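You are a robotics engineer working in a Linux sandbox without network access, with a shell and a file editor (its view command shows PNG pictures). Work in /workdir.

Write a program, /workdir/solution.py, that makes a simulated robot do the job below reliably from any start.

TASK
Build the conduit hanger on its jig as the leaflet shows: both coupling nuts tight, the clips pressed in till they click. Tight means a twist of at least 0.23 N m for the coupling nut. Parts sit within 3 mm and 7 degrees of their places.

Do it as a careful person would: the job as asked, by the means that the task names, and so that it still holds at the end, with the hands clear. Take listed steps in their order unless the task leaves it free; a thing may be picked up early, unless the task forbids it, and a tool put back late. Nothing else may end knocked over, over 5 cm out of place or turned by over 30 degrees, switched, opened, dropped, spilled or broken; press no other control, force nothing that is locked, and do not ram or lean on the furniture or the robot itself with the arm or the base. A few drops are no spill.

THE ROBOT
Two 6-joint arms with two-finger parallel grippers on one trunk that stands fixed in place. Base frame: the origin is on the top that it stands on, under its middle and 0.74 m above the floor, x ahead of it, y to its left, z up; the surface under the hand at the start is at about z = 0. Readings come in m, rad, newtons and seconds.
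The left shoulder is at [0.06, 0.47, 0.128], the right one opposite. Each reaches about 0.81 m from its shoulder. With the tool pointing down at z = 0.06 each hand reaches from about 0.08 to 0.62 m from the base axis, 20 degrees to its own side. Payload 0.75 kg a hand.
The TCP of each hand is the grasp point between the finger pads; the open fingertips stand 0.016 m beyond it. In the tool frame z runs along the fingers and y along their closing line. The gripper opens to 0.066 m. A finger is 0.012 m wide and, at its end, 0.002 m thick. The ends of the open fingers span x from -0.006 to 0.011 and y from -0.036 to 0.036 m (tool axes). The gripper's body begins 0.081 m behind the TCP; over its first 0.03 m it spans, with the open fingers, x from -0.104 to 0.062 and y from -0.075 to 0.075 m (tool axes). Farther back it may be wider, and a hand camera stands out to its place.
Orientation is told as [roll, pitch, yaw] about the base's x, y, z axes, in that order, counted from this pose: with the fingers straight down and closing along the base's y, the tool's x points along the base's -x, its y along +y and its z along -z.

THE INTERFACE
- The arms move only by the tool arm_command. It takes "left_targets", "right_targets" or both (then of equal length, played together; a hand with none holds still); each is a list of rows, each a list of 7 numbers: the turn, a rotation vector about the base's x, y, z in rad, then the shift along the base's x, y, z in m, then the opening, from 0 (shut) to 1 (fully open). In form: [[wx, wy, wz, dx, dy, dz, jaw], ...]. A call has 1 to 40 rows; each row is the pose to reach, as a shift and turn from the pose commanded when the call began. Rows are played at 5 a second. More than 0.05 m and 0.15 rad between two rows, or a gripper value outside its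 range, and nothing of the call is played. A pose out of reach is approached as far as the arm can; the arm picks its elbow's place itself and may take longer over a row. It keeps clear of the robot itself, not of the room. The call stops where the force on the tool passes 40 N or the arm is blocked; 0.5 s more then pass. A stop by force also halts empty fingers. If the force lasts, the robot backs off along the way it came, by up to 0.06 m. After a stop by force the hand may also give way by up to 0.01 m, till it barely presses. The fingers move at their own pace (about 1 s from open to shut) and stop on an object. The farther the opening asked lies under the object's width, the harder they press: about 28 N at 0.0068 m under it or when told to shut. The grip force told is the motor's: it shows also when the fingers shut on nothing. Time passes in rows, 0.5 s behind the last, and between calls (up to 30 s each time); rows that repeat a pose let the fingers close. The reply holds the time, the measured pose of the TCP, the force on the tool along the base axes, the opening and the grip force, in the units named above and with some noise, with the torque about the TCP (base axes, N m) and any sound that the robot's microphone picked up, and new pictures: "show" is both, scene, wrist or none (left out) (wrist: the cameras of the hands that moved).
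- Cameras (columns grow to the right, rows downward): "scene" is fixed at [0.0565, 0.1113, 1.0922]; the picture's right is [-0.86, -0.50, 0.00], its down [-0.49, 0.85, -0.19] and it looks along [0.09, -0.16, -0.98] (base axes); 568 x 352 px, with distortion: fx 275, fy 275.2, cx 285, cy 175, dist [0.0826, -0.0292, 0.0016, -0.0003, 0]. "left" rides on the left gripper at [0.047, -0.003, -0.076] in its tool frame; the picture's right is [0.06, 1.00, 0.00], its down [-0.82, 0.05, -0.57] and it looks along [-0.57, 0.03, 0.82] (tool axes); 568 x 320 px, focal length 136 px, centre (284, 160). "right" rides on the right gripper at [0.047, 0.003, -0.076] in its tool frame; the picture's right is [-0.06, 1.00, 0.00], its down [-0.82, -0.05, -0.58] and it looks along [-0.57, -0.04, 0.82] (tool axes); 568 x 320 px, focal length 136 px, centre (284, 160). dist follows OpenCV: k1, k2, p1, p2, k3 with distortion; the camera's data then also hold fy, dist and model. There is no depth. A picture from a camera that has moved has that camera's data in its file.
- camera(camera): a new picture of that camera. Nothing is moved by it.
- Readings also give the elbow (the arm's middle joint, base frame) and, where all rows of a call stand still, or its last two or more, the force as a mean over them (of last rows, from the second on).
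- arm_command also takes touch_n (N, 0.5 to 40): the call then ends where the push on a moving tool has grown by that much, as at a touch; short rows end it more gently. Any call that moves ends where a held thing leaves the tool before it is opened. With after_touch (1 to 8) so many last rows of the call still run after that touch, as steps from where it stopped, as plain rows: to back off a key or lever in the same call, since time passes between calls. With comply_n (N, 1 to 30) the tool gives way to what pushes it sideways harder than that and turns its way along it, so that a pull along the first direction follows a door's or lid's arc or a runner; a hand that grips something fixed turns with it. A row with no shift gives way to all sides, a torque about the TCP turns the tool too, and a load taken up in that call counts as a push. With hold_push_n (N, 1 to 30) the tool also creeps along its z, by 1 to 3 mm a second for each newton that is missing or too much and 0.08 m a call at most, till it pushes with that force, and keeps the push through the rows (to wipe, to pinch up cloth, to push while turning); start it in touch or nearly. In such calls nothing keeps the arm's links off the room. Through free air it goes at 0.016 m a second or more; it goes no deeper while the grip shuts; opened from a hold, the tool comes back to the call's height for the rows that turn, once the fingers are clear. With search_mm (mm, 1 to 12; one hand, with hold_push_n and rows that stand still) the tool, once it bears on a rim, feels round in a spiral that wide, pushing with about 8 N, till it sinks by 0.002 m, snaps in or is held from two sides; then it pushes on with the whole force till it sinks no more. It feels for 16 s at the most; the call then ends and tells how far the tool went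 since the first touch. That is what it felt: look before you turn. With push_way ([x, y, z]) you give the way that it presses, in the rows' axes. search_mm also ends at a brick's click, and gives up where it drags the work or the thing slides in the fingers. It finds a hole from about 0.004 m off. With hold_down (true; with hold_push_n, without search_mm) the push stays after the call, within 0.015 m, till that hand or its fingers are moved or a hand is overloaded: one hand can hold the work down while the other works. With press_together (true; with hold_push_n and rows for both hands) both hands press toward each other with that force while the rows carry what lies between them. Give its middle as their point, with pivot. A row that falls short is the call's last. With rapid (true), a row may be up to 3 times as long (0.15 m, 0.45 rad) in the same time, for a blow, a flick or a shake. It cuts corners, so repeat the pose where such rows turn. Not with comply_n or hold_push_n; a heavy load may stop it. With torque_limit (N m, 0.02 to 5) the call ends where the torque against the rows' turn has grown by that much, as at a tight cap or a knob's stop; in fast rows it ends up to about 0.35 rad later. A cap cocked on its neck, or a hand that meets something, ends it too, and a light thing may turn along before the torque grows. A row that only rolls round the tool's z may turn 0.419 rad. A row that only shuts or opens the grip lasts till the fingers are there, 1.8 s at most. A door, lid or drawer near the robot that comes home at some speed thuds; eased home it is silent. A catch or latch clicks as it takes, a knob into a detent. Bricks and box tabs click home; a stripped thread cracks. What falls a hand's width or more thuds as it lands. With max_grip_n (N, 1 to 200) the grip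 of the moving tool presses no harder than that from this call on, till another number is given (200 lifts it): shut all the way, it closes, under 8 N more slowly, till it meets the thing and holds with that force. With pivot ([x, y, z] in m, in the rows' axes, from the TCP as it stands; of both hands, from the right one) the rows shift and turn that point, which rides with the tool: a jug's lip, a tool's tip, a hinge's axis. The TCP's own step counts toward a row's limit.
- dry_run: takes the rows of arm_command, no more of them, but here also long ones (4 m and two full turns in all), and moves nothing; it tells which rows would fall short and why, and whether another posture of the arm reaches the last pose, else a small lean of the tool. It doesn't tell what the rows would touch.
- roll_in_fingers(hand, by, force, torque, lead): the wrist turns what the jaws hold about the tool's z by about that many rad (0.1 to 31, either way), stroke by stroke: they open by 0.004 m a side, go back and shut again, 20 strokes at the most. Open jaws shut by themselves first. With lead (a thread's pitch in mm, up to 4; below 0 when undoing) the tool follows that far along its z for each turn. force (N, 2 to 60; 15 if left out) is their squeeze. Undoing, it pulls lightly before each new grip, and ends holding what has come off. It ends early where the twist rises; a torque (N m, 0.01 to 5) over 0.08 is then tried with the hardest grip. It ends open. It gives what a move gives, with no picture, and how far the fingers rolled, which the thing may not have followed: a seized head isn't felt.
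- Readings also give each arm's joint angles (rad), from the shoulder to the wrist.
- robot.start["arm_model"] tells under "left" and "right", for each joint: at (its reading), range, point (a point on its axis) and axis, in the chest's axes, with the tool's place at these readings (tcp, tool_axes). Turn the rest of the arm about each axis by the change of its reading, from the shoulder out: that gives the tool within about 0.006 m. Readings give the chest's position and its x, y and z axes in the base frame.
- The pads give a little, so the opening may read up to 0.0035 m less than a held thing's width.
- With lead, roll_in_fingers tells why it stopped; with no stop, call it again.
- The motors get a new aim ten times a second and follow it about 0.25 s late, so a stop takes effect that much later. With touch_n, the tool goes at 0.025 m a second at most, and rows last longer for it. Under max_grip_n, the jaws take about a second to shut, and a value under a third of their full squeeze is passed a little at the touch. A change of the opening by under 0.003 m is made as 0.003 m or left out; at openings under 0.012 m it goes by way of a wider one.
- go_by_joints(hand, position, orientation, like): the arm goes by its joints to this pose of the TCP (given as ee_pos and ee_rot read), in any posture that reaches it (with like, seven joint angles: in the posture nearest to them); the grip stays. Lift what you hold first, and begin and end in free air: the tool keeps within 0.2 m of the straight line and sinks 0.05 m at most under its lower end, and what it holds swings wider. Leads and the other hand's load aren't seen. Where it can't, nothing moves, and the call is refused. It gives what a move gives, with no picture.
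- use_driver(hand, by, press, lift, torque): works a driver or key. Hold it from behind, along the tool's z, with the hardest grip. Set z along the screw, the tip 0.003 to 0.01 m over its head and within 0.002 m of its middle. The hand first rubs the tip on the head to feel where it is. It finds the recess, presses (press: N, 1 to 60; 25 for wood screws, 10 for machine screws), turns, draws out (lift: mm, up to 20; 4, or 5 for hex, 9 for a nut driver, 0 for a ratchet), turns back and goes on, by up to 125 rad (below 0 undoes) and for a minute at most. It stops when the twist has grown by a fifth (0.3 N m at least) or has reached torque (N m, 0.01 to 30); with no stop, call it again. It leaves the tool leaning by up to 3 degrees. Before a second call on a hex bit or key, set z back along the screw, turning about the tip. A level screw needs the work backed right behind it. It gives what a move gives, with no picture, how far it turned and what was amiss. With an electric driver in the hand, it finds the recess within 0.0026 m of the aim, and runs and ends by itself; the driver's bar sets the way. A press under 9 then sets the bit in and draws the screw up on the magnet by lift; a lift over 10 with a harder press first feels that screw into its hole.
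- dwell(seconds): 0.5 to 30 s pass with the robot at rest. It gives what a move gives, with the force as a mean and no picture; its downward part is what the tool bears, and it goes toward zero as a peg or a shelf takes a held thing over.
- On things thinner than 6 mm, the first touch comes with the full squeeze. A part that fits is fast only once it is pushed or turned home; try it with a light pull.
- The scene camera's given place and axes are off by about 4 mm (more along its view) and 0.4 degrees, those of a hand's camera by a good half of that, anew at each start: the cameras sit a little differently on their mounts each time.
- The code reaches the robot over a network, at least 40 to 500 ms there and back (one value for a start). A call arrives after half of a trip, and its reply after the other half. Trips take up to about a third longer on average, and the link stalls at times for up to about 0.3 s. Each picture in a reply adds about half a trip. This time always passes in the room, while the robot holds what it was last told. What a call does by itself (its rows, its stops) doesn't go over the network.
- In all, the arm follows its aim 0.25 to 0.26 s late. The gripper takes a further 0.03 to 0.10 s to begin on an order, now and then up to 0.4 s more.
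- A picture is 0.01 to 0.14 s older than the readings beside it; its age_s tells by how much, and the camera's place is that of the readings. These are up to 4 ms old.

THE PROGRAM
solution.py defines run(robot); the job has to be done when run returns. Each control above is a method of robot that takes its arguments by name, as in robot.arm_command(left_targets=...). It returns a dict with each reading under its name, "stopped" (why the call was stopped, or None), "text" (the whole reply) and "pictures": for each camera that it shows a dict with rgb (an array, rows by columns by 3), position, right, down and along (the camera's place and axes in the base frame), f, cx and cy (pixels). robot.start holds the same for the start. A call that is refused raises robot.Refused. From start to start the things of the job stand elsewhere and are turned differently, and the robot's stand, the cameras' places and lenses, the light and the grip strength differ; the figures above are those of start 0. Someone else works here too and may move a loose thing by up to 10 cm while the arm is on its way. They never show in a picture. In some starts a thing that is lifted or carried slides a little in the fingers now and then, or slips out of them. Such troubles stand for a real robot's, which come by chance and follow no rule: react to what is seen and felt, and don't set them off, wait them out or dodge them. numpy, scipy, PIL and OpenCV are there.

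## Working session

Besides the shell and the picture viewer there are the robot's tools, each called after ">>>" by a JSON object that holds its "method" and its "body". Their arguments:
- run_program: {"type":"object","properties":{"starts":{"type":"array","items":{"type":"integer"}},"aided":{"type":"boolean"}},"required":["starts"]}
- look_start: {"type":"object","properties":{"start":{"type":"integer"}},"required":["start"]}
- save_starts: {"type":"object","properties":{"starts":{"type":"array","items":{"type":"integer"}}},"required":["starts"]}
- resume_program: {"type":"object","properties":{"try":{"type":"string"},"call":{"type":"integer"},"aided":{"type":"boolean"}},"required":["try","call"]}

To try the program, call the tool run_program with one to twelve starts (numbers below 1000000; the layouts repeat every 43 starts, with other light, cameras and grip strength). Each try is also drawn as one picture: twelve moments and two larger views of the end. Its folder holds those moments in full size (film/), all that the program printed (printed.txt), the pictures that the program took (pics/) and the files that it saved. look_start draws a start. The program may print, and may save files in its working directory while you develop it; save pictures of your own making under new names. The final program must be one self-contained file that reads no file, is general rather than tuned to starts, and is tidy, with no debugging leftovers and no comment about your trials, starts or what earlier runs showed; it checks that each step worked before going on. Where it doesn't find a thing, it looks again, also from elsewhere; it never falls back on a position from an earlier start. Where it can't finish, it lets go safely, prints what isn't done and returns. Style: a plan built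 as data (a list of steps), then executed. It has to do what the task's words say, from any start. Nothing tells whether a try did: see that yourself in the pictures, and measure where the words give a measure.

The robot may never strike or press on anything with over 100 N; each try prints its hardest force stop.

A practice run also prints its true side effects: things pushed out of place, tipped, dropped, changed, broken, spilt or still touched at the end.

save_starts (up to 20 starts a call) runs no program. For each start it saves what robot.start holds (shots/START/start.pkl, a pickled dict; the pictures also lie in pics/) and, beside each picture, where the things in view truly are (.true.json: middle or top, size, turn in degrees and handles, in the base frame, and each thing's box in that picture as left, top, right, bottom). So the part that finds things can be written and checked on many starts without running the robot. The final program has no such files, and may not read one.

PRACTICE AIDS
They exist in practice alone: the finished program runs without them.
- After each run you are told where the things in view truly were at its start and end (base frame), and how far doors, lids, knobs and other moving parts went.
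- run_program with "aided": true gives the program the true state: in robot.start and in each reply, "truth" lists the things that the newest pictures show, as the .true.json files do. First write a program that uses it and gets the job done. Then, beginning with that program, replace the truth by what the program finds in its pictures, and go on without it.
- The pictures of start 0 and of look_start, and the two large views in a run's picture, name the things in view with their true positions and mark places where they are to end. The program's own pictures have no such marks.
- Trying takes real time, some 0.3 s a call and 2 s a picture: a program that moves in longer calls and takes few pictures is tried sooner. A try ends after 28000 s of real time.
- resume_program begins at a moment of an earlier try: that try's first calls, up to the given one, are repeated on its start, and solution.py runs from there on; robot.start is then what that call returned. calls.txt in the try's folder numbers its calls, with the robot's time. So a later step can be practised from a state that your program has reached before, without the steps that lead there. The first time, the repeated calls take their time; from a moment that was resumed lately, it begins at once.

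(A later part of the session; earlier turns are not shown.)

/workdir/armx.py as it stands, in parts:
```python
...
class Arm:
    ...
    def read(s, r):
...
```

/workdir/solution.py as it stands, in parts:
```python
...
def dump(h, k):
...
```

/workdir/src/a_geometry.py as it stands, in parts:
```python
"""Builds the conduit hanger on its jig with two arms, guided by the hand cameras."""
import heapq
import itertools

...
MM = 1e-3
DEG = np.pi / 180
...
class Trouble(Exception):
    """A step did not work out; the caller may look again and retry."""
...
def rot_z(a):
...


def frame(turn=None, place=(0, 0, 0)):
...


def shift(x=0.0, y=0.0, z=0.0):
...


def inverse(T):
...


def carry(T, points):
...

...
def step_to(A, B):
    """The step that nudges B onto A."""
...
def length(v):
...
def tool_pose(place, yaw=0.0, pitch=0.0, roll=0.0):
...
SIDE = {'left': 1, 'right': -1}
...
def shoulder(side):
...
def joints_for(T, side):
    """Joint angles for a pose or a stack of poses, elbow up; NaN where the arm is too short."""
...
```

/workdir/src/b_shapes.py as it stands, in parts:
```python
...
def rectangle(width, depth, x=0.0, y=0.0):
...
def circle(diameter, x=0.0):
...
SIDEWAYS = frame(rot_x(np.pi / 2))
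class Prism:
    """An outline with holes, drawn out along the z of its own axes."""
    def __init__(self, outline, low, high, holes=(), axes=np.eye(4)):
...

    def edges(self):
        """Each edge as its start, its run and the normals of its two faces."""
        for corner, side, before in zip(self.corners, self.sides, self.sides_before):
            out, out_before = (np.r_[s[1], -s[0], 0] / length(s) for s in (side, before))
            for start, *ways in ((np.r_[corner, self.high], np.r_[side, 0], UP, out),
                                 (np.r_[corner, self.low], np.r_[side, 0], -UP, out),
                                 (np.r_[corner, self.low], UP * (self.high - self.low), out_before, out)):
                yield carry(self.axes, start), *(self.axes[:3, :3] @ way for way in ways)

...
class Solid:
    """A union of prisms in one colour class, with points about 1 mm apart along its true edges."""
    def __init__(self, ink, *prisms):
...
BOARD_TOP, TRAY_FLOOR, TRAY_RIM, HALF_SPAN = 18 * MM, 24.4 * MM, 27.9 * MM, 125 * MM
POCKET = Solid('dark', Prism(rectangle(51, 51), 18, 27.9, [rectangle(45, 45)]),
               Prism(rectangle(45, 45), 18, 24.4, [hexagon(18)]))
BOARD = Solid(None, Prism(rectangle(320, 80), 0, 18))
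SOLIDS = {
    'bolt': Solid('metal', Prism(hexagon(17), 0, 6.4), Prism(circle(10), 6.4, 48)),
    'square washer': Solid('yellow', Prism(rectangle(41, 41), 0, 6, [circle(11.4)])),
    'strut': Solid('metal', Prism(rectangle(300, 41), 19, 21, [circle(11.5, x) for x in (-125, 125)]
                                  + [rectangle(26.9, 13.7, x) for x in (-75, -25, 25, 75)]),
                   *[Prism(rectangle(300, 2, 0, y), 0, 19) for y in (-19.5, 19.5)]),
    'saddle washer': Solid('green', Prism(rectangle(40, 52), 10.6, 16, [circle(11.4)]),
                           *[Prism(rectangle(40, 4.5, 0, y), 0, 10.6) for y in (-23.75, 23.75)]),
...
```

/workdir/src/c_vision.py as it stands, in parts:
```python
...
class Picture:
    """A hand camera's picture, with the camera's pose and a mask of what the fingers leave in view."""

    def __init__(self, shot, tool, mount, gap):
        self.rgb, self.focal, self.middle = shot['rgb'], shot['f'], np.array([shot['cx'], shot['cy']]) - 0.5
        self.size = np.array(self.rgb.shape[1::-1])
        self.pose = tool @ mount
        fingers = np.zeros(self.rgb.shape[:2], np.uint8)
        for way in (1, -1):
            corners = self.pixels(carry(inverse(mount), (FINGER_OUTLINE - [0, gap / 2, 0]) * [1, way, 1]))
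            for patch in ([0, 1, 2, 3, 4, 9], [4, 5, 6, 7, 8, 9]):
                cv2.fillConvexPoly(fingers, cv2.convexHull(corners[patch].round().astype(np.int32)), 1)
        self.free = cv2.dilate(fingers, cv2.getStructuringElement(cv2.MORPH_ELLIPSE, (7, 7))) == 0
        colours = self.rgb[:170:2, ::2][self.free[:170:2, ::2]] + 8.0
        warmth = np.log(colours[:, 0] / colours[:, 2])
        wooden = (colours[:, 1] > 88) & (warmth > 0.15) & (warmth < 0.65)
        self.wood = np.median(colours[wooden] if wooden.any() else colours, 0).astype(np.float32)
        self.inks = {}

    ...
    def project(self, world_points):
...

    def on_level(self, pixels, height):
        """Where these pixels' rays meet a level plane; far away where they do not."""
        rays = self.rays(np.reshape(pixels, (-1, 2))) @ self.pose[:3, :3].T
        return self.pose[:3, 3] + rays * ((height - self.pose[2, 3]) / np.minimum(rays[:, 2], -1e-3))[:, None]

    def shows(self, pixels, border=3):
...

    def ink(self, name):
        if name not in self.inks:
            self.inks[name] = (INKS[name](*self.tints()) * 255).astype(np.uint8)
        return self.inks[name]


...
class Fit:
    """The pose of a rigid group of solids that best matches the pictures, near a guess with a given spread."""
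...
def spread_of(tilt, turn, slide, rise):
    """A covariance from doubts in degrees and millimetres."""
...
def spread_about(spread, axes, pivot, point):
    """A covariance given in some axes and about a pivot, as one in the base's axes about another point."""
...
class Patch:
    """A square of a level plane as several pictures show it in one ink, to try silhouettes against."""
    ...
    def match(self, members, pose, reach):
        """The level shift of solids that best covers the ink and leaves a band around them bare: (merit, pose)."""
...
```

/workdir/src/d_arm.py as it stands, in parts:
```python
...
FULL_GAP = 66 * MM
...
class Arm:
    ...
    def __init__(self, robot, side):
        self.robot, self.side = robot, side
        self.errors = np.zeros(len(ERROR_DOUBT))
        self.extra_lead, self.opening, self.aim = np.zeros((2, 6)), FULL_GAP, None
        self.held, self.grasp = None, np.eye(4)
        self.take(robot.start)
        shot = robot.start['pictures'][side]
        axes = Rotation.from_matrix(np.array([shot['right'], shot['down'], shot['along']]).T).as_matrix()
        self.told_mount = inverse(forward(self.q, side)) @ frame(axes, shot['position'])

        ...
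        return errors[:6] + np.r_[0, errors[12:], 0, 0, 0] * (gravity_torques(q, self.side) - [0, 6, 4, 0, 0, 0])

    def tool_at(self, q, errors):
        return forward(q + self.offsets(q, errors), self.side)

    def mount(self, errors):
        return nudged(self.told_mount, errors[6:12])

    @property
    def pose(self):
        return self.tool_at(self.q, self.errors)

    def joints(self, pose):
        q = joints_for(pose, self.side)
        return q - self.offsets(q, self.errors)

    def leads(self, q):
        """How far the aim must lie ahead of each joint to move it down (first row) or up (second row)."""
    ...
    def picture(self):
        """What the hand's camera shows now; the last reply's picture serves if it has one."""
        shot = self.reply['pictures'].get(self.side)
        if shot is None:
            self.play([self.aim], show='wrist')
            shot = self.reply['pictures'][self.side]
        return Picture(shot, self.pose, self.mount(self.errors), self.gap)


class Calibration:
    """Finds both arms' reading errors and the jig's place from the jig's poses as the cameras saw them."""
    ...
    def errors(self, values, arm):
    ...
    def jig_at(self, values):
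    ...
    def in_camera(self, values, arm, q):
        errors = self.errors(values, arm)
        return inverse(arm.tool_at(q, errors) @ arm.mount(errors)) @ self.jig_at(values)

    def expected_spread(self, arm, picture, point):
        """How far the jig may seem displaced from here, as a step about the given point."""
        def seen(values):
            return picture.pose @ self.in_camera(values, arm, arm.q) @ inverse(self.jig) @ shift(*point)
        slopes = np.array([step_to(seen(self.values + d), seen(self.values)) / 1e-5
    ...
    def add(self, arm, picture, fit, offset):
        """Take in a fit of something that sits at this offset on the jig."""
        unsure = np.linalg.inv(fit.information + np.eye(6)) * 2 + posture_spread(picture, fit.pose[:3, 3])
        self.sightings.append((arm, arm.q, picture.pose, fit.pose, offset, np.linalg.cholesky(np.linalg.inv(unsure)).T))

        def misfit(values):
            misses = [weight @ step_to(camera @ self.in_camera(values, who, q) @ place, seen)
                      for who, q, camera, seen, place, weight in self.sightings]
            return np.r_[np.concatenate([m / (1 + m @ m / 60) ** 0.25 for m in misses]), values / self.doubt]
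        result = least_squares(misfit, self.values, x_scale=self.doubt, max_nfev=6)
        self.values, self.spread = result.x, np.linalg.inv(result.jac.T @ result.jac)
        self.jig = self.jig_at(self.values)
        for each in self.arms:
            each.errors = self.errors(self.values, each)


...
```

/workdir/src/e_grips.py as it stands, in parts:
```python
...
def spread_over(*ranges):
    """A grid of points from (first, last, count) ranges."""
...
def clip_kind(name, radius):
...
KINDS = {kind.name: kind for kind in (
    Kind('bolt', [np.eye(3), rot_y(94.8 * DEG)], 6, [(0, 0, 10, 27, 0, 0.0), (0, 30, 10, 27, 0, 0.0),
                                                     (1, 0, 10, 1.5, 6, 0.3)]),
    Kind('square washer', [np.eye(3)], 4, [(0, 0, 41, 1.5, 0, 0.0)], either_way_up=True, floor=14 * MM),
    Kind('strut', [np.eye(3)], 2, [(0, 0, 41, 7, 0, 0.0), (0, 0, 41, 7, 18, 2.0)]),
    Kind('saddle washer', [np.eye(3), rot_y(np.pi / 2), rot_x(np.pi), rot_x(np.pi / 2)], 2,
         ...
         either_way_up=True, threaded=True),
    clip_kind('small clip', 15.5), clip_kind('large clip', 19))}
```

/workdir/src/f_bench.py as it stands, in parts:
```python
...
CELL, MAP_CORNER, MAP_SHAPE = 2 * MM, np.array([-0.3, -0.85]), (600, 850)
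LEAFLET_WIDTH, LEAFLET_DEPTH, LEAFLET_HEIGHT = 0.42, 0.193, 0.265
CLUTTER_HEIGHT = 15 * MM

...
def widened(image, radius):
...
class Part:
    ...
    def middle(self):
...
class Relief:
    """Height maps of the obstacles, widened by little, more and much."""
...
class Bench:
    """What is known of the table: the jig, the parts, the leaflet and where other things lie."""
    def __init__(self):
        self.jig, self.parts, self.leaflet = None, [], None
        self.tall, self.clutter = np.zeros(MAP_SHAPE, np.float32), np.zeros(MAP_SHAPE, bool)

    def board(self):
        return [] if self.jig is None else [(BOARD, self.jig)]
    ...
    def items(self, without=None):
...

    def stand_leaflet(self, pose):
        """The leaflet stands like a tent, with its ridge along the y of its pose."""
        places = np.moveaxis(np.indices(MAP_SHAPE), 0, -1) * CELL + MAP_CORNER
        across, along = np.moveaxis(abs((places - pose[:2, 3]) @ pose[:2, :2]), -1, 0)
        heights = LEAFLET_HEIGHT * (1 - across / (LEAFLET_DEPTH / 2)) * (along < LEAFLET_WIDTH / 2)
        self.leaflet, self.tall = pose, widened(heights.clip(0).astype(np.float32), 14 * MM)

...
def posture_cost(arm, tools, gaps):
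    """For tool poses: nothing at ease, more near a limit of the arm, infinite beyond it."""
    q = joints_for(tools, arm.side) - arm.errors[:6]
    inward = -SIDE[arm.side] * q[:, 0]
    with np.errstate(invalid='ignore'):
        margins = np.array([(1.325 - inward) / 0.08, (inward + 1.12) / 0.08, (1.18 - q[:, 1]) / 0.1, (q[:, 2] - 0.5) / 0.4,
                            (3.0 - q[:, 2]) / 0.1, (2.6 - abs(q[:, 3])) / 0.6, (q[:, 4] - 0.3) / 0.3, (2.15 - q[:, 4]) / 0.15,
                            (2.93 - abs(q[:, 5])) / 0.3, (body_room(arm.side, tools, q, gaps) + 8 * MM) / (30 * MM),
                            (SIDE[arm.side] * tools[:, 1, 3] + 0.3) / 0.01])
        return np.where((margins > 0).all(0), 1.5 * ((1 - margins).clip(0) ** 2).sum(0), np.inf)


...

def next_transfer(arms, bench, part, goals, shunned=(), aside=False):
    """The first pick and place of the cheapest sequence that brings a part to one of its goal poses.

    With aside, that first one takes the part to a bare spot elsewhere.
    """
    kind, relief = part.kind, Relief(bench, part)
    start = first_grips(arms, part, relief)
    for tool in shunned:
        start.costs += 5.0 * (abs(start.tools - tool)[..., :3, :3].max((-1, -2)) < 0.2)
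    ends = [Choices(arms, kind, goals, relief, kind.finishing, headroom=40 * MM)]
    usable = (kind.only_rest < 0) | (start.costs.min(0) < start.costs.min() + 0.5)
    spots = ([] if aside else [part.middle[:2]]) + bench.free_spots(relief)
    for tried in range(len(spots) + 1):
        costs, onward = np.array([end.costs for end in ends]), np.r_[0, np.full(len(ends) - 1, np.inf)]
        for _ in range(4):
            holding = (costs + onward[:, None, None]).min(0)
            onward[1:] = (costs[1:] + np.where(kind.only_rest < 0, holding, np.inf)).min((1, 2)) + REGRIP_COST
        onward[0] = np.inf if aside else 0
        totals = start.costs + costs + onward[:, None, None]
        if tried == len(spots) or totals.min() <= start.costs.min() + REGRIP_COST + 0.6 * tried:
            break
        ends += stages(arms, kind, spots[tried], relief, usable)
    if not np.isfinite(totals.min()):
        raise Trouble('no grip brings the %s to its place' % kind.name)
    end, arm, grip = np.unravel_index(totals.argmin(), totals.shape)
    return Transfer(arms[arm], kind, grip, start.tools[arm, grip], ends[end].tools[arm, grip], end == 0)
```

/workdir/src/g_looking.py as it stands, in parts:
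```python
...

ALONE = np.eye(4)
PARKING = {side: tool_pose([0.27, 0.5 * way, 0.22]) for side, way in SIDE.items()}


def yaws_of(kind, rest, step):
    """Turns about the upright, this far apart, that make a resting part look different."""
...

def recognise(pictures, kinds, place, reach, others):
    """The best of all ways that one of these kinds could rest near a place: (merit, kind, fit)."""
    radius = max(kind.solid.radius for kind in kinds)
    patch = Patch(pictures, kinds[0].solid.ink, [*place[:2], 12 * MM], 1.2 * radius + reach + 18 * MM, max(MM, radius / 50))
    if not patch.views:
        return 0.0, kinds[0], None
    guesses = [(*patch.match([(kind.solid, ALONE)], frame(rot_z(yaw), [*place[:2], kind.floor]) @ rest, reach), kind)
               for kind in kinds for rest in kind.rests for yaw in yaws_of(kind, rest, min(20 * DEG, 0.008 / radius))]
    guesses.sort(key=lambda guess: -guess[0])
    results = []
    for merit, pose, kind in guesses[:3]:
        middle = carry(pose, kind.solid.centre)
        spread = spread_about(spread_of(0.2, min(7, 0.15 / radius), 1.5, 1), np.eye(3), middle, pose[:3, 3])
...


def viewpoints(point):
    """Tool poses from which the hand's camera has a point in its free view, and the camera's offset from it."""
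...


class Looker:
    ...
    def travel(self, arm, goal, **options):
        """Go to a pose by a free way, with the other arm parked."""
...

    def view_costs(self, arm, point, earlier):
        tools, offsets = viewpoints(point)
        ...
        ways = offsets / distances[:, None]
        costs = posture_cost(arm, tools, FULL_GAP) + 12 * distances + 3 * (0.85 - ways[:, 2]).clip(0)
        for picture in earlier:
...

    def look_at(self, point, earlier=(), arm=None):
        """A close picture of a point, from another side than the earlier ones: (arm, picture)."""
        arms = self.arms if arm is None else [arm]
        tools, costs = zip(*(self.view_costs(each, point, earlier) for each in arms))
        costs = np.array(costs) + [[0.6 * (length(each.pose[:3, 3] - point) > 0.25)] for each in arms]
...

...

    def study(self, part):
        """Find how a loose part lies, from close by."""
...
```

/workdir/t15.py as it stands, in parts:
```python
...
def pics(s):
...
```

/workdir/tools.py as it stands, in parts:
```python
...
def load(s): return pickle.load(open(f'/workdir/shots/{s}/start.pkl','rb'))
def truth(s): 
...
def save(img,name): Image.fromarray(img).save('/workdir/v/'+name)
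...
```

View /workdir/v/o.png

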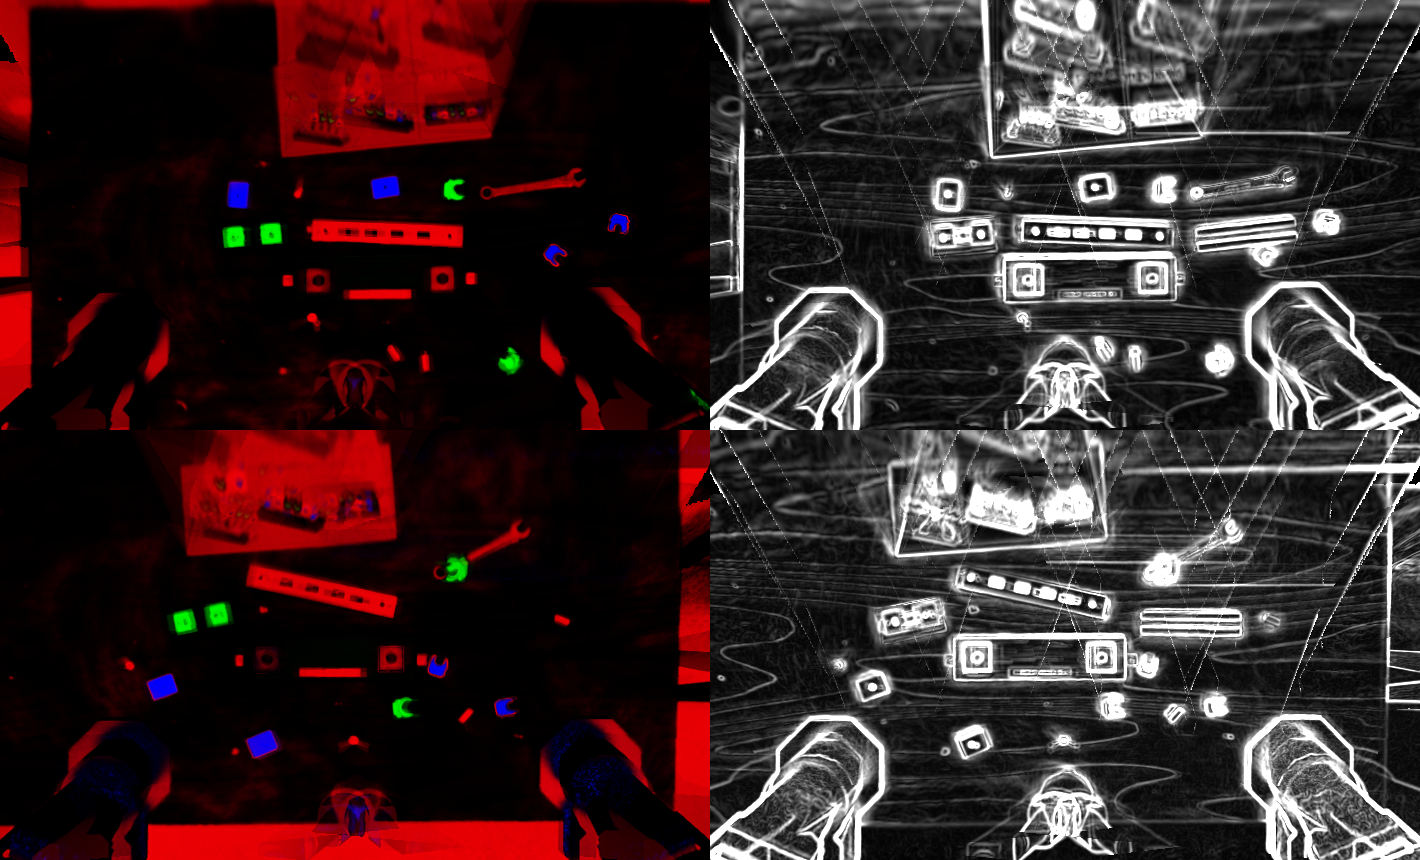

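```bash
cd /workdir; python - <<'E'
def sub(f,a,b,n=1):
    s=open(f).read(); assert s.count(a)>=1,(f,a); open(f,'w').write(s.replace(a,b) if n==0 else s.replace(a,b,n))
sub('src/a_geometry.py','import heapq\n','import copy\n')
sub('src/b_shapes.py',"BOARD = Solid(None, Prism(rectangle(320, 80), 0, 18))\n",'''BOARD = Solid(None, Prism(rectangle(320, 80), 0, 18))
TAB = Solid(None, Prism(rectangle(26, 28), 0, 6))
LEAFLET_WIDTH, LEAFLET_DEPTH, LEAFLET_HEIGHT = 420, 193, 265
LEAFLET = Solid(None, Prism([[-LEAFLET_DEPTH / 2, 0], [LEAFLET_DEPTH / 2, 0], [0, LEAFLET_HEIGHT]],
                            -LEAFLET_WIDTH / 2, LEAFLET_WIDTH / 2, axes=SIDEWAYS))
OWN_BODY = [(Solid(None, Prism(circle(96), 0, 60)), np.eye(4)),
            *[(Solid(None, Prism(circle(206), 0, 20)), shift(*shoulder(side)[:2])) for side in SIDE]]
''')
sub('src/c_vision.py','''    def on_level(self, pixels, height):
        """Where these pixels' rays meet a level plane; far away where they do not."""
        rays = self.rays(np.reshape(pixels, (-1, 2))) @ self.pose[:3, :3].T
        return self.pose[:3, 3] + rays * ((height - self.pose[2, 3]) / np.minimum(rays[:, 2], -1e-3))[:, None]
''','''    def without(self, items):
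        """This picture with the outlines of some posed solids masked out."""
        hidden = np.zeros(self.free.shape, np.uint8)
        for solid, pose in items:
            points = carry(inverse(self.pose) @ pose, solid.points[::3])
            pixels = self.pixels(points[points[:, 2] > 0.01])
            if len(pixels):
                cv2.fillConvexPoly(hidden, cv2.convexHull(pixels.round().astype(np.int32)), 1)
        rest = copy.copy(self)
        rest.free = self.free & (cv2.dilate(hidden, np.ones((5, 5), np.uint8)) == 0)
        return rest
''')
sub('src/c_vision.py','''    def ink(self, name):''','''    def edges(self):
        logs = np.log(cv2.GaussianBlur(self.rgb.astype(np.float32), (0, 0), 1.0) + 20)
        return np.sqrt(sum(cv2.Sobel(logs, -1, *way) ** 2 for way in ((1, 0), (0, 1))).mean(2)) / 8

    def ink(self, name):''')
sub('src/c_vision.py','''    def __init__(self, shot, tool, mount, gap):''','''    def __init__(self, shot, q, tool, mount, gap):''')
sub('src/c_vision.py','''        self.pose = tool @ mount
''','''        self.q, self.pose = q, tool @ mount
''')
sub('src/d_arm.py','Picture(shot, self.pose,','Picture(shot, self.q, self.pose,')
sub('src/d_arm.py','''    @property
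    def pose(self):''','''    def camera_at(self, q, errors):
        return self.tool_at(q, errors) @ self.mount(errors)

    @property
    def push(self):
        """The upward force on the tool, friction included."""
        return self.reply[self.side + '_wrist_force'][2]

    @property
    def twist(self):
        """The torque against a right-handed roll of the tool."""
        return -self.pose[:3, 2] @ self.reply[self.side + '_wrist_torque']

    @property
    def pose(self):''')
sub('src/d_arm.py','''        errors = self.errors(values, arm)
        return inverse(arm.tool_at(q, errors) @ arm.mount(errors)) @ self.jig_at(values)''','''        return inverse(arm.camera_at(q, self.errors(values, arm))) @ self.jig_at(values)''')
sub('src/d_arm.py','self.in_camera(values, arm, arm.q)','self.in_camera(values, arm, picture.q)')
sub('src/d_arm.py','self.sightings.append((arm, arm.q,','self.sightings.append((arm, picture.q,')
sub('src/d_arm.py',"self.held, self.grasp = None, np.eye(4)","self.held, self.grasp, self.shunned = None, np.eye(4), []")
sub('src/f_bench.py','''LEAFLET_WIDTH, LEAFLET_DEPTH, LEAFLET_HEIGHT = 0.42, 0.193, 0.265
''','''PLACES = (np.moveaxis(np.indices(MAP_SHAPE), 0, -1) * CELL + MAP_CORNER).astype(np.float32)
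''')
sub('src/f_bench.py','''        places = np.moveaxis(np.indices(MAP_SHAPE), 0, -1) * CELL + MAP_CORNER
        across, along = np.moveaxis(abs((places - pose[:2, 3]) @ pose[:2, :2]), -1, 0)
        heights = LEAFLET_HEIGHT * (1 - across / (LEAFLET_DEPTH / 2)) * (along < LEAFLET_WIDTH / 2)
''','''        across, along = np.moveaxis(abs((PLACES - pose[:2, 3]) @ pose[:2, :2]), -1, 0) / MM
        heights = LEAFLET_HEIGHT * MM * (1 - across / (LEAFLET_DEPTH / 2)) * (along < LEAFLET_WIDTH / 2)
''')
sub('src/f_bench.py','''    def stand_leaflet(''','''    def known_things(self, without=None):
        """Everything that may be masked out of a picture when a part is looked for."""
        tabs = [(TAB, self.jig @ shift(x * MM)) for x in (-173, 173)]
        return self.items(without) + tabs + [(LEAFLET, self.leaflet)] + OWN_BODY

    def stand_leaflet(''')
sub('src/f_bench.py','''        return np.where((margins > 0).all(0), 1.5 * ((1 - margins).clip(0) ** 2).sum(0), np.inf)''','''        costs = np.where((margins > 0).all(0), 1.5 * ((1 - margins).clip(0) ** 2).sum(0), np.inf)
    for tool in arm.shunned:
        costs += 4.0 * (abs((tools - tool) * [1, 1, 1, 4]).max((1, 2)) < 0.2)
    return costs''')
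sub('src/f_bench.py','''    for tool in shunned:
        start.costs += 5.0 * (abs(start.tools - tool)[..., :3, :3].max((-1, -2)) < 0.2)
''','')
sub('src/f_bench.py','goals, shunned=(), aside','goals, aside')
E
cat > src/h_survey.py <<'E'


# ---------------------------------------------------------------- surveying the table

SURVEY_VIEWS = [(0.22, 0.15, 35), (0.2, 0.15, 12), (0.25, 0.15, 0), (0.33, 0.15, -6), (0.37, 0.15, -22),
                (0.4, 0.42, -22), (0.35, 0.42, -4), (0.25, 0.42, 0), (0.22, 0.38, 18), (0.22, 0.34, 42)]
SURVEY_SHIFTS = [(0, 0, 0.19), (-0.02, -0.09, 0.17), (-0.04, 0.06, 0.22)]
POCKETS = [(POCKET, shift(x)) for x in (-HALF_SPAN, HALF_SPAN)]
SEARCHES = [(['strut'], (300, 41)), (['saddle washer'], (42, 42)), (['square washer'], (38, 38)),
            (['small clip'], (30, 30)), (['large clip'], (36, 36)), (['bolt', 'coupling nut'], (16, 16))]


def mosaic(pictures, paint, height):
    """Blends one image from each picture onto a level plane over the map, trusting near and steep views most."""
    plane = np.array([[0, CELL, MAP_CORNER[0]], [CELL, 0, MAP_CORNER[1]], [0, 0, height], [0, 0, 1]])
    total, weights = 0, 5.0
    for picture in pictures:
        lens = np.array([[picture.focal, 0, picture.middle[0]], [0, picture.focal, picture.middle[1]], [0, 0, 1]])
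        layers = np.dstack([paint(picture) * picture.free, picture.free]).astype(np.float32)
        layers = cv2.warpPerspective(layers, lens @ inverse(picture.pose)[:3] @ plane, MAP_SHAPE[::-1],
                                     flags=cv2.INTER_LINEAR | cv2.WARP_INVERSE_MAP)
        eye, along = picture.pose[:3, 3].astype(np.float32), picture.pose[:3, 2].astype(np.float32)
        x, y, z = PLACES[:, :1, 0] - eye[0], PLACES[:1, :, 1] - eye[1], np.float32(height - eye[2])
        weight = (x * along[0] + y * along[1] + z * along[2] > 0) * z ** 2 / (x ** 2 + y ** 2 + z ** 2) ** 3
        total, weights = total + weight * layers[..., 0], weights + weight * layers[..., 1]
    return total / weights


def stand_out(image, inner, outer, yaws):
    """For each cell, how much more ink lies within an outline than in a rim around it, and the best yaw for that."""
    half = int(np.linalg.norm(outer, axis=1).max() * MM / CELL) + 1
    merit, turn = np.full(MAP_SHAPE, -1.0), np.zeros(MAP_SHAPE)
    for yaw in yaws:
        core, whole = (cv2.fillPoly(np.zeros((2 * half + 1,) * 2, np.float32), [np.int32(
            (outline @ rot_z(yaw)[1::-1, :2].T * MM / CELL + half).round())], 1) for outline in (inner, outer))
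        result = cv2.filter2D(image, -1, core / core.sum() - (whole - core) / (whole - core).sum())
        merit, turn = np.maximum(merit, result), np.where(result > merit, yaw, turn)
    return merit, turn


def locate_jig(pictures, near, reach, yaws):
    """The pose where the jig's two dark pockets match best: (merit, pose)."""
    patch = Patch(pictures, 'dark', [*near[:2], TRAY_FLOOR], reach + 0.18, 4 * MM)
    return max((patch.match(POCKETS, frame(rot_z(yaw), [*near[:2], 0]), reach) for yaw in yaws), key=lambda g: g[0])


def locate_leaflet(pictures):
    """The leaflet's pose, from the front edge of its white paper."""
    paper, front = mosaic(pictures, lambda picture: picture.ink('metal') / 255, 0), -LEAFLET_DEPTH / 2
    merit, turn = stand_out(paper, rectangle(100, LEAFLET_WIDTH, front + 50), rectangle(130, LEAFLET_WIDTH + 60, front + 35),
                            np.radians(np.arange(-30, 31, 1.5)))
    best = np.unravel_index(np.where(abs(PLACES - [0.6, 0]).max(2) < 0.35, merit, -1).argmax(), MAP_SHAPE)
    note('leaflet %.2f' % merit[best], PLACES[best] * 1e3, turn[best] / DEG)
    if merit[best] < 0.15:
        raise Trouble('the leaflet was not found')
    return frame(rot_z(turn[best]), [*PLACES[best], 0])


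def locate_clutter(pictures):
    """A map of where outlines show that something lies, such as a holder or a tool."""
    edges = mosaic(pictures, Picture.edges, 8 * MM)
    busy = (edges > 0.02 + 2 * np.median(edges[abs(PLACES - [0.3, 0]).max(2) < 0.3])).astype(np.uint8)
    busy = cv2.morphologyEx(busy, cv2.MORPH_OPEN, np.ones((2, 2), np.uint8))
    return widened(1 - widened(busy, 16 * MM), 18 * MM) == 0


def best_views(pictures, place, count=3):
    """The pictures that show a place largest."""
    def size(picture):
        around = place + spread_over((-0.015, 0.015, 3), (-0.015, 0.015, 3), (0, 0, 1))
        return picture.shows(picture.project(around)).mean() / length(picture.pose[:3, 3] - place)
    return sorted(pictures, key=size)[-count:]


class Surveyor(Looker):
    """Finds the jig, the arms' reading errors, the leaflet and the parts."""

    def sweep(self, arm, moved):
        """Pictures from high over this arm's half of the table."""
        pictures, arm.opening = [], FULL_GAP
        for x, y, pitch in SURVEY_VIEWS:
            try:
                self.travel(arm, tool_pose([x + moved[0], (y + moved[1]) * SIDE[arm.side], moved[2]], 0, pitch * DEG),
                            rest=2, show='wrist')
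                pictures.append(arm.picture())
            except Trouble as trouble:
                print('A survey view was left out: %s.' % trouble)
        return pictures

    def sight_jig(self, calibration, arm, pictures):
        """Start or extend the calibration with the pictures that show the whole jig."""
        _, rough = locate_jig(pictures[:5], (0.27, 0), 0.26, np.radians(np.arange(-180, 0, 6)))
        yaws, fits = np.arctan2(rough[1, 0], rough[0, 0]) + np.radians(np.arange(-9, 10, 3)), []
        for picture in pictures[:5]:
            merit, pose = locate_jig([picture], rough[:3, 3], 0.04, yaws)
            fit = Fit([picture], POCKETS, pose, spread_of(2, 1.5, 4, 6))
            note('jig %.2f %.2f %d' % (merit, fit.support, fit.count), end='; ')
            if merit > 0.35 and fit.support > 0.22 and fit.count > 250:
                fits.append((picture, fit))
        if not fits:
            raise Trouble('the jig was not found')
        calibration = calibration or Calibration(self.arms, rough)
        for picture, fit in fits:
            calibration.add(arm, picture, fit, ALONE)
        return calibration

    def calibration_views(self, arm, count=8):
        """Close views of the pockets in postures as unlike as can be: (tool pose, the pocket's offset on the jig)."""
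        views, relief = [], Relief(self.bench)
        for _, offset in POCKETS:
            tools, eyes = viewpoints(carry(self.bench.jig @ offset, [0, 0, TRAY_FLOOR]))
            cost = posture_cost(arm, tools, FULL_GAP) + relief.cost(shift(z=-70 * MM) @ tools, FULL_GAP)
            views += [(tool, offset) for tool in tools[(cost < 1.6) & (np.linalg.norm(eyes, axis=1) < 0.19)]]
        q = np.array([joints_for(tool, arm.side) for tool, _ in views]).reshape(-1, 6)
        chosen, apart = [], np.full(len(q), np.inf)
        for _ in range(min(count, len(q))):
            chosen.append(apart.argmax())
            apart = np.minimum(apart, np.linalg.norm((q - q[chosen[-1]]) * [2, 2, 2, 1, 1.5, 0.6], axis=1))
        return [views[k] for k in sorted(chosen, key=lambda k: q[k, 5])]

    def calibrate(self, calibration, arm):
        taken = 0
        for tool, offset in self.calibration_views(arm):
            try:
                self.travel(arm, tool, rest=2, show='wrist')
            except Trouble:
                continue
            picture, pose = arm.picture(), calibration.jig @ offset
            fit = Fit([picture], [(solid, inverse(offset) @ place) for solid, place in POCKETS], pose,
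                      2 * calibration.expected_spread(arm, picture, pose[:3, 3]))
            note('%.2f' % fit.support, step_to(fit.pose, pose)[3:] * 1e3, end='; ')
            if fit.support > 0.2:
                calibration.add(arm, picture, fit, offset)
                self.bench.jig, taken = calibration.jig, taken + 1
        note(arm.errors[:6] * 1e3)
        if taken < 3:
            raise Trouble('the %s arm saw too little of the jig' % arm.side)

    def get_bearings(self, moved):
        """Calibrate both arms on the jig and place the leaflet; returns the survey's pictures."""
        def corrected():
            for arm, pictures in sweeps.items():
                for picture in pictures:
                    picture.pose = arm.camera_at(picture.q, arm.errors)
            self.bench.jig = calibration.jig
            self.bench.stand_leaflet(locate_leaflet(sum(sweeps.values(), [])))
            return sum(sweeps.values(), [])
        sweeps, calibration = {arm: self.sweep(arm, moved) for arm in self.arms}, None
        for arm in self.arms:
            calibration = self.sight_jig(calibration, arm, sweeps[arm])
        corrected()
        for arm in self.arms[::-1]:
            self.calibrate(calibration, arm)
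        return corrected()

    def missing(self, name):
        return STOCK[name] - sum(part.kind.name == name for part in self.bench.parts)

    def spot_parts(self, pictures):
        """Add to the bench those parts, not yet accounted for, that the pictures show."""
        for names, size in SEARCHES:
            wanted, kinds = sum(map(self.missing, names)), [KINDS[name] for name in names]
            if not wanted:
                continue
            views, height = [p.without(self.bench.known_things()) for p in pictures], kinds[0].floor + 10 * MM
            merit, _ = stand_out(mosaic(views, lambda view: view.ink(kinds[0].solid.ink) / 255, height), rectangle(*size),
                                 rectangle(size[0] + 30, size[1] + 30), np.radians(np.arange(0, 180, 3 if size[0] > 99 else 180)))
            merit[self.bench.misleading], finds = 0, []
            while merit.max() > 0.08 and len(finds) < wanted + 1 + 3 * len(kinds):
                place = np.r_[PLACES[np.unravel_index(merit.argmax(), MAP_SHAPE)], height]
                peak = merit.max()
                merit[np.linalg.norm(PLACES - place[:2], axis=2) < 12 * MM + size[0] * MM / 2] = 0
                finds.append(recognise(best_views(views, place), kinds, place, 12 * MM, self.bench))
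                note(' spot %.2f' % peak, finds[-1][1].kind.name, '%.2f' % finds[-1][0], finds[-1][1].middle * 1e3)
            for likeness, part in sorted(finds, key=lambda find: -find[0]):
                apart = all(length(part.middle - other.middle) > 14 * MM for other in self.bench.parts)
                if likeness > LEAST_LIKENESS and apart and self.missing(part.kind.name):
                    self.bench.parts.append(part)

    def survey(self):
        for moved in SURVEY_SHIFTS:
            try:
                pictures = self.get_bearings(moved)
                break
            except Trouble as trouble:
                print('Surveying again: %s.' % trouble)
        else:
            raise Trouble('the work place could not be made out')
        self.spot_parts(pictures)
        self.bench.clutter = locate_clutter([picture.without(self.bench.known_things()) for picture in pictures])
        note(pictures=pictures, looker=self)

    def search(self, name, near=None):
        """Look for a missing part: around where it was last, then all over the table."""
        if near is not None:
            arm, pictures = None, []
            for _ in range(3):
                arm, picture = self.look_at(near, pictures, arm, nearest=0.23)
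                pictures.append(picture)
            self.spot_parts(pictures)
        for moved in SURVEY_SHIFTS[::-1]:
            if self.missing(name):
                self.spot_parts([picture for arm in self.arms for picture in self.sweep(arm, moved)])
E
python - <<'E'
def sub(f,a,b,n=1):
    s=open(f).read(); assert s.count(a)>=1,(f,a); open(f,'w').write(s.replace(a,b) if n==0 else s.replace(a,b,n))
f='/workdir/src/g_looking.py'
s=open(f).read()
a=s.index('def recognise'); b=s.index('def viewpoints')
s=s[:a]+'''def refit(pictures, part, doubts, bench):
    """A part's pose fitted anew, given doubts about it as for spread_of."""
    solid, (tilt, turn, slide, rise) = part.kind.solid, doubts
    spread = spread_of(min(tilt, 0.15 / solid.radius), min(turn, 0.15 / solid.radius), slide, rise)
    return Fit(pictures, [(solid, ALONE)], part.pose, spread_about(spread, np.eye(3), part.middle, part.pose[:3, 3]),
               bench.items(part))


def patch_for(pictures, solid, place, reach):
    return Patch(pictures, solid.ink, place, 1.2 * solid.radius + reach + 18 * MM, max(MM, solid.radius / 50))


def recognise(pictures, kinds, place, reach, bench, floor=None):
    """The best of all ways that one of these kinds could rest near a place: (likeness, part)."""
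    floor, solid = kinds[0].floor if floor is None else floor, max((kind.solid for kind in kinds), key=lambda s: s.radius)
    patch = patch_for(pictures, solid, [*place[:2], floor + 12 * MM], reach)
    guesses = [(*patch.match([(kind.solid, ALONE)], frame(rot_z(yaw), [*place[:2], floor]) @ rest, reach), kind)
               for kind in kinds for rest in kind.rests for yaw in yaws_of(kind, rest, min(20 * DEG, 0.008 / solid.radius))]
    results = []
    for merit, pose, kind in sorted(guesses, key=lambda guess: -guess[0])[:3]:
        fit = refit(pictures, Part(kind, pose), (0.2, 7, 1.5, 1), bench)
        results.append((merit + fit.support, Part(kind, fit.pose)))
    return max(results, key=lambda result: result[0])


'''+s[b:]
s=s.replace("ALONE = np.eye(4)\n","ALONE = np.eye(4)\nLEAST_LIKENESS = 0.55\n")
s=s.replace("def view_costs(self, arm, point, earlier):","def view_costs(self, arm, point, earlier, nearest):").replace("+ 12 * distances +","+ 12 * distances + 5 * (distances < nearest) +")
s=s.replace("def look_at(self, point, earlier=(), arm=None):","def look_at(self, point, earlier=(), arm=None, nearest=0.0):").replace("self.view_costs(each, point, earlier)","self.view_costs(each, point, earlier, nearest)")
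s=s[:s.index("    def study(")]
open(f,'w').write(s.rstrip()+'\n')
sub('/workdir/src/f_bench.py',"np.zeros(MAP_SHAPE, bool)\n","np.zeros(MAP_SHAPE, bool)\n        self.misleading = np.zeros(MAP_SHAPE, bool)\n")
sub('/workdir/src/e_grips.py',"    clip_kind('small clip', 15.5), clip_kind('large clip', 19))}","    clip_kind('small clip', 15.5), clip_kind('large clip', 19))}\nSTOCK = {name: 1 if name == 'strut' else 2 for name in KINDS}")
E
cat > note.py <<'E'


import pickle as _pk, time as _tm, os as _os
np.set_printoptions(linewidth=250, formatter={'float': lambda x: '%.1f' % x if abs(x) < 10 else '%.0f' % x})
def note(*a, pictures=None, looker=None, **k):
    if pictures is not None:
        _pk.dump(([{k: (cv2.imencode('.png', v)[1] if k == 'rgb' else np.packbits(v) if k == 'free' else v) for k, v in p.__dict__.items() if k != 'inks'} for p in pictures], looker.bench.jig, looker.bench.leaflet), open('survey.pkl', 'wb'))
    else: print(*a, **k)
E
cat > e1.py <<'E'
def run(robot):
    h = Surveyor(robot); h.survey(); print([(p.kind.name, p.middle * 1e3) for p in h.bench.parts].__len__())
E
cat src/[a-h]*.py note.py e1.py rec.py > solution.py; cat >> dev.py <<'E'
def note(*a,pictures=None,looker=None,**k):
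    if pictures is None and VERBOSE: print(*a,**k)
VERBOSE=True
def survey_of(run):
    L,jig,leaf=pickle.load(open(f'/workdir/runs/{run}/survey.pkl','rb')); out=[]
    for d in L:
        p=Picture.__new__(Picture); p.__dict__=dict(d,rgb=cv2.imdecode(d['rgb'],1),free=np.unpackbits(d['free']).reshape(320,568)>0,inks={}); out.append(p)
    return out,jig,leaf
E
cat > t24.py <<'E'
from dev import *
from t15 import pics
import time
for s in (5,30):
    jig,P=pics(s); h=Surveyor.__new__(Surveyor); h.bench=b=Bench(); b.jig=jig; t=time.time()
    b.stand_leaflet(locate_leaflet(P)); print([(x['centre'],x['yaw']) for x in truth(s) if 'leaf' in x['name']],time.time()-t)
    h.spot_parts(P); print(len(b.parts),time.time()-t)
    c=locate_clutter([p.without(b.known_things()) for p in P]); print(time.time()-t)
    im=np.dstack([mosaic(P,lambda p:p.rgb[...,k],0.008) for k in range(3)]).clip(0,255).astype(np.uint8); im[c]=im[c]*[1,.5,1]; save(im[520:90:-1,780:70:-1],'c%d.png'%s)
import PIL.Image as I; save(np.hstack([np.array(I.open('v/c%d.png'%s)) for s in (5,30)]),'o.png')
E
python t24.py
```

```text
leaflet 0.38 [546. -54.] 6.0
[([0.541, -0.06, 0.133], -85.0)] 6.24861478805542
 spot 0.70 strut 1.26 [272.86 -61.6   10.2 ]
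 spot 0.31 strut 0.42 [ 215.09 -828.11   10.31]
 spot 0.30 strut 0.56 [-168.41 -365.73   10.88]
 spot 0.30 strut 0.51 [202.36 788.42   9.54]
 spot 0.29 strut 0.48 [278.24  87.1   10.17]
 spot 0.77 saddle washer 1.09 [350.82 232.96   7.71]
 spot 0.76 saddle washer 1.21 [363.98 -61.22   6.9 ]
 spot 0.13 saddle washer 0.51 [370.12 230.88   8.12]
 spot 0.13 saddle washer 0.47 [366.85 -82.23   7.73]
 spot 0.11 saddle washer 0.39 [360.62 -37.58   8.12]
 spot 0.83 square washer 1.15 [271.04 167.52  17.5 ]
 spot 0.83 square washer 1.09 [265.32 239.89  17.57]
 spot 0.56 small clip 0.92 [ 293.65 -524.2    11.03]
 spot 0.43 small clip 0.89 [ 230.42 -398.91   11.15]
 spot 0.61 large clip 0.97 [ 360.3  -196.78   10.89]
 spot 0.52 large clip 0.79 [  20.45 -306.29    9.7 ]
 spot 0.09 large clip 0.33 [ 379.97 -196.37   11.18]
 spot 0.68 bolt 1.14 [105.43  86.41  23.6 ]
 spot 0.66 coupling nut 0.90 [154.43 -97.15   8.96]
 spot 0.63 coupling nut 0.81 [154.23   2.39  15.2 ]
 spot 0.59 coupling nut 0.97 [ 38.75 -77.94   8.23]
 spot 0.57 coupling nut 0.75 [153.68 -63.38   8.65]
 spot 0.57 coupling nut 0.75 [153.62 -60.75   9.09]
 spot 0.56 coupling nut 0.87 [152.88  -5.13   8.49]
 spot 0.55 bolt 0.94 [354.03 115.44  23.98]
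 spot 0.55 coupling nut 0.91 [  19.95 -140.46    8.66]
 spot 0.40 coupling nut 0.63 [ 375.36 -400.27    8.03]
 spot 0.37 coupling nut 0.46 [ 203.35 -757.98   14.87]
13 125.6688482761383
126.16162276268005
leaflet 0.41 [606. 134.] 4.5
[] 3.3299307823181152
 spot 0.66 strut 0.96 [414.29  64.78   9.72]
 spot 0.39 strut 0.57 [-74.85 261.62  11.46]
 spot 0.38 strut 0.48 [ -69.34 -186.07   10.85]
 spot 0.32 strut 0.43 [ 174.6  -778.97   10.76]
 spot 0.28 strut 0.30 [-50.06  20.13  10.61]
 spot 0.75 saddle washer 1.14 [226.41 385.73   7.76]
 spot 0.69 saddle washer 1.07 [114.43 185.8    8.78]
 spot 0.10 saddle washer 0.42 [122.12 166.01   7.92]
 spot 0.08 saddle washer 0.43 [233.37 364.5    8.16]
 spot 0.08 saddle washer 0.41 [218.48 406.11   8.19]
 spot 0.79 square washer 1.18 [353.8  342.77  17.43]
 spot 0.79 square washer 1.15 [367.68 273.56  17.86]
 spot 0.52 small clip 0.95 [ 263.1  -163.24   17.08]
 spot 0.50 small clip 1.01 [ 186.92 -302.35    9.9 ]
 spot 0.59 large clip 0.82 [ 457.07 -200.07   13.47]
 spot 0.54 large clip 0.98 [185.48 -96.75  10.65]
 spot 0.65 bolt 1.23 [120.05   3.13  23.62]
 spot 0.63 coupling nut 0.84 [256.14  10.43   8.32]
 spot 0.61 coupling nut 0.99 [ 171.69 -219.78    8.36]
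 spot 0.61 coupling nut 1.04 [256.34  97.51   8.49]
 spot 0.60 bolt 1.00 [272.49 451.14  23.68]
 spot 0.59 coupling nut 1.02 [ 358.3  -412.44    7.94]
 spot 0.55 coupling nut 0.87 [256.04   8.99   7.88]
 spot 0.55 coupling nut 0.98 [256.25  71.17   8.35]
 spot 0.55 coupling nut 0.84 [256.15  43.73   8.22]
 spot 0.44 coupling nut 0.85 [244.24 759.32   8.66]
 spot 0.42 coupling nut 0.84 [ 240.58 -657.78   14.46]
13 124.948885679245
125.9207136631012
```

```bash
cd /workdir; cat > t25.py <<'E'
from dev import *
import dev; dev.VERBOSE=False
from t15 import pics
import cProfile,pstats
jig,P=pics(5); h=Surveyor.__new__(Surveyor); h.bench=b=Bench(); b.jig=jig
b.stand_leaflet(frame(rot_z(6*DEG),[.546,-.054,0]))
cProfile.run('h.spot_parts(P)','/tmp/prof'); pstats.Stats('/tmp/prof').sort_stats('cumtime').print_stats(22)
E
python t25.py | cut -c1-150 | tail -28; nproc; uptime
```

```text
   Ordered by: cumulative time
   List reduced from 320 to 22 due to restriction <22>

   ncalls  tottime  percall  cumtime  percall filename:lineno(function)
        1    0.000    0.000  128.573  128.573 {built-in method builtins.exec}
        1    0.000    0.000  128.573  128.573 <string>:1(<module>)
        1    0.069    0.069  128.573  128.573 /workdir/src/h_survey.py:159(spot_parts)
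       28    0.041    0.001  114.451    4.088 /workdir/src/g_looking.py:28(recognise)
     1480    1.254    0.001  106.198    0.072 /workdir/src/c_vision.py:264(match)
    17040  100.971    0.006  100.971    0.006 {matchTemplate}
        6    0.465    0.077    9.880    1.647 /workdir/src/h_survey.py:29(stand_out)
       65    9.368    0.144    9.368    0.144 {filter2D}
       84    0.003    0.000    7.884    0.094 /workdir/src/g_looking.py:16(refit)
       84    0.026    0.000    7.846    0.093 /workdir/src/c_vision.py:207(__init__)
      336    0.167    0.000    5.636    0.017 /workdir/src/c_vision.py:128(__init__)
        6    1.165    0.194    3.664    0.611 /workdir/src/h_survey.py:13(mosaic)
     1008    0.308    0.000    3.428    0.003 /workdir/src/c_vision.py:101(visible_edges)
     4260    0.845    0.000    2.771    0.001 /workdir/src/c_vision.py:253(silhouette)
     3024    0.103    0.000    2.566    0.001 /workdir/src/c_vision.py:92(first_hits)
    10116    0.273    0.000    2.271    0.000 /workdir/src/b_shapes.py:92(hit)
       84    0.940    0.011    1.792    0.021 /workdir/src/c_vision.py:173(search)
     7227    1.288    0.000    1.664    0.000 /workdir/src/b_shapes.py:51(hit)
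     1299    0.013    0.000    1.640    0.001 /workdir/src/c_vision.py:149(<genexpr>)
      963    0.652    0.001    1.627    0.002 /workdir/src/c_vision.py:152(profiles)
      120    0.052    0.000    1.204    0.010 /workdir/src/h_survey.py:166(<lambda>)
     1164    0.023    0.000    1.154    0.001 /workdir/src/c_vision.py:81(ink)


2
 22:59:48 up  4:29,  0 users,  load average: 0.98, 0.76, 0.41
```

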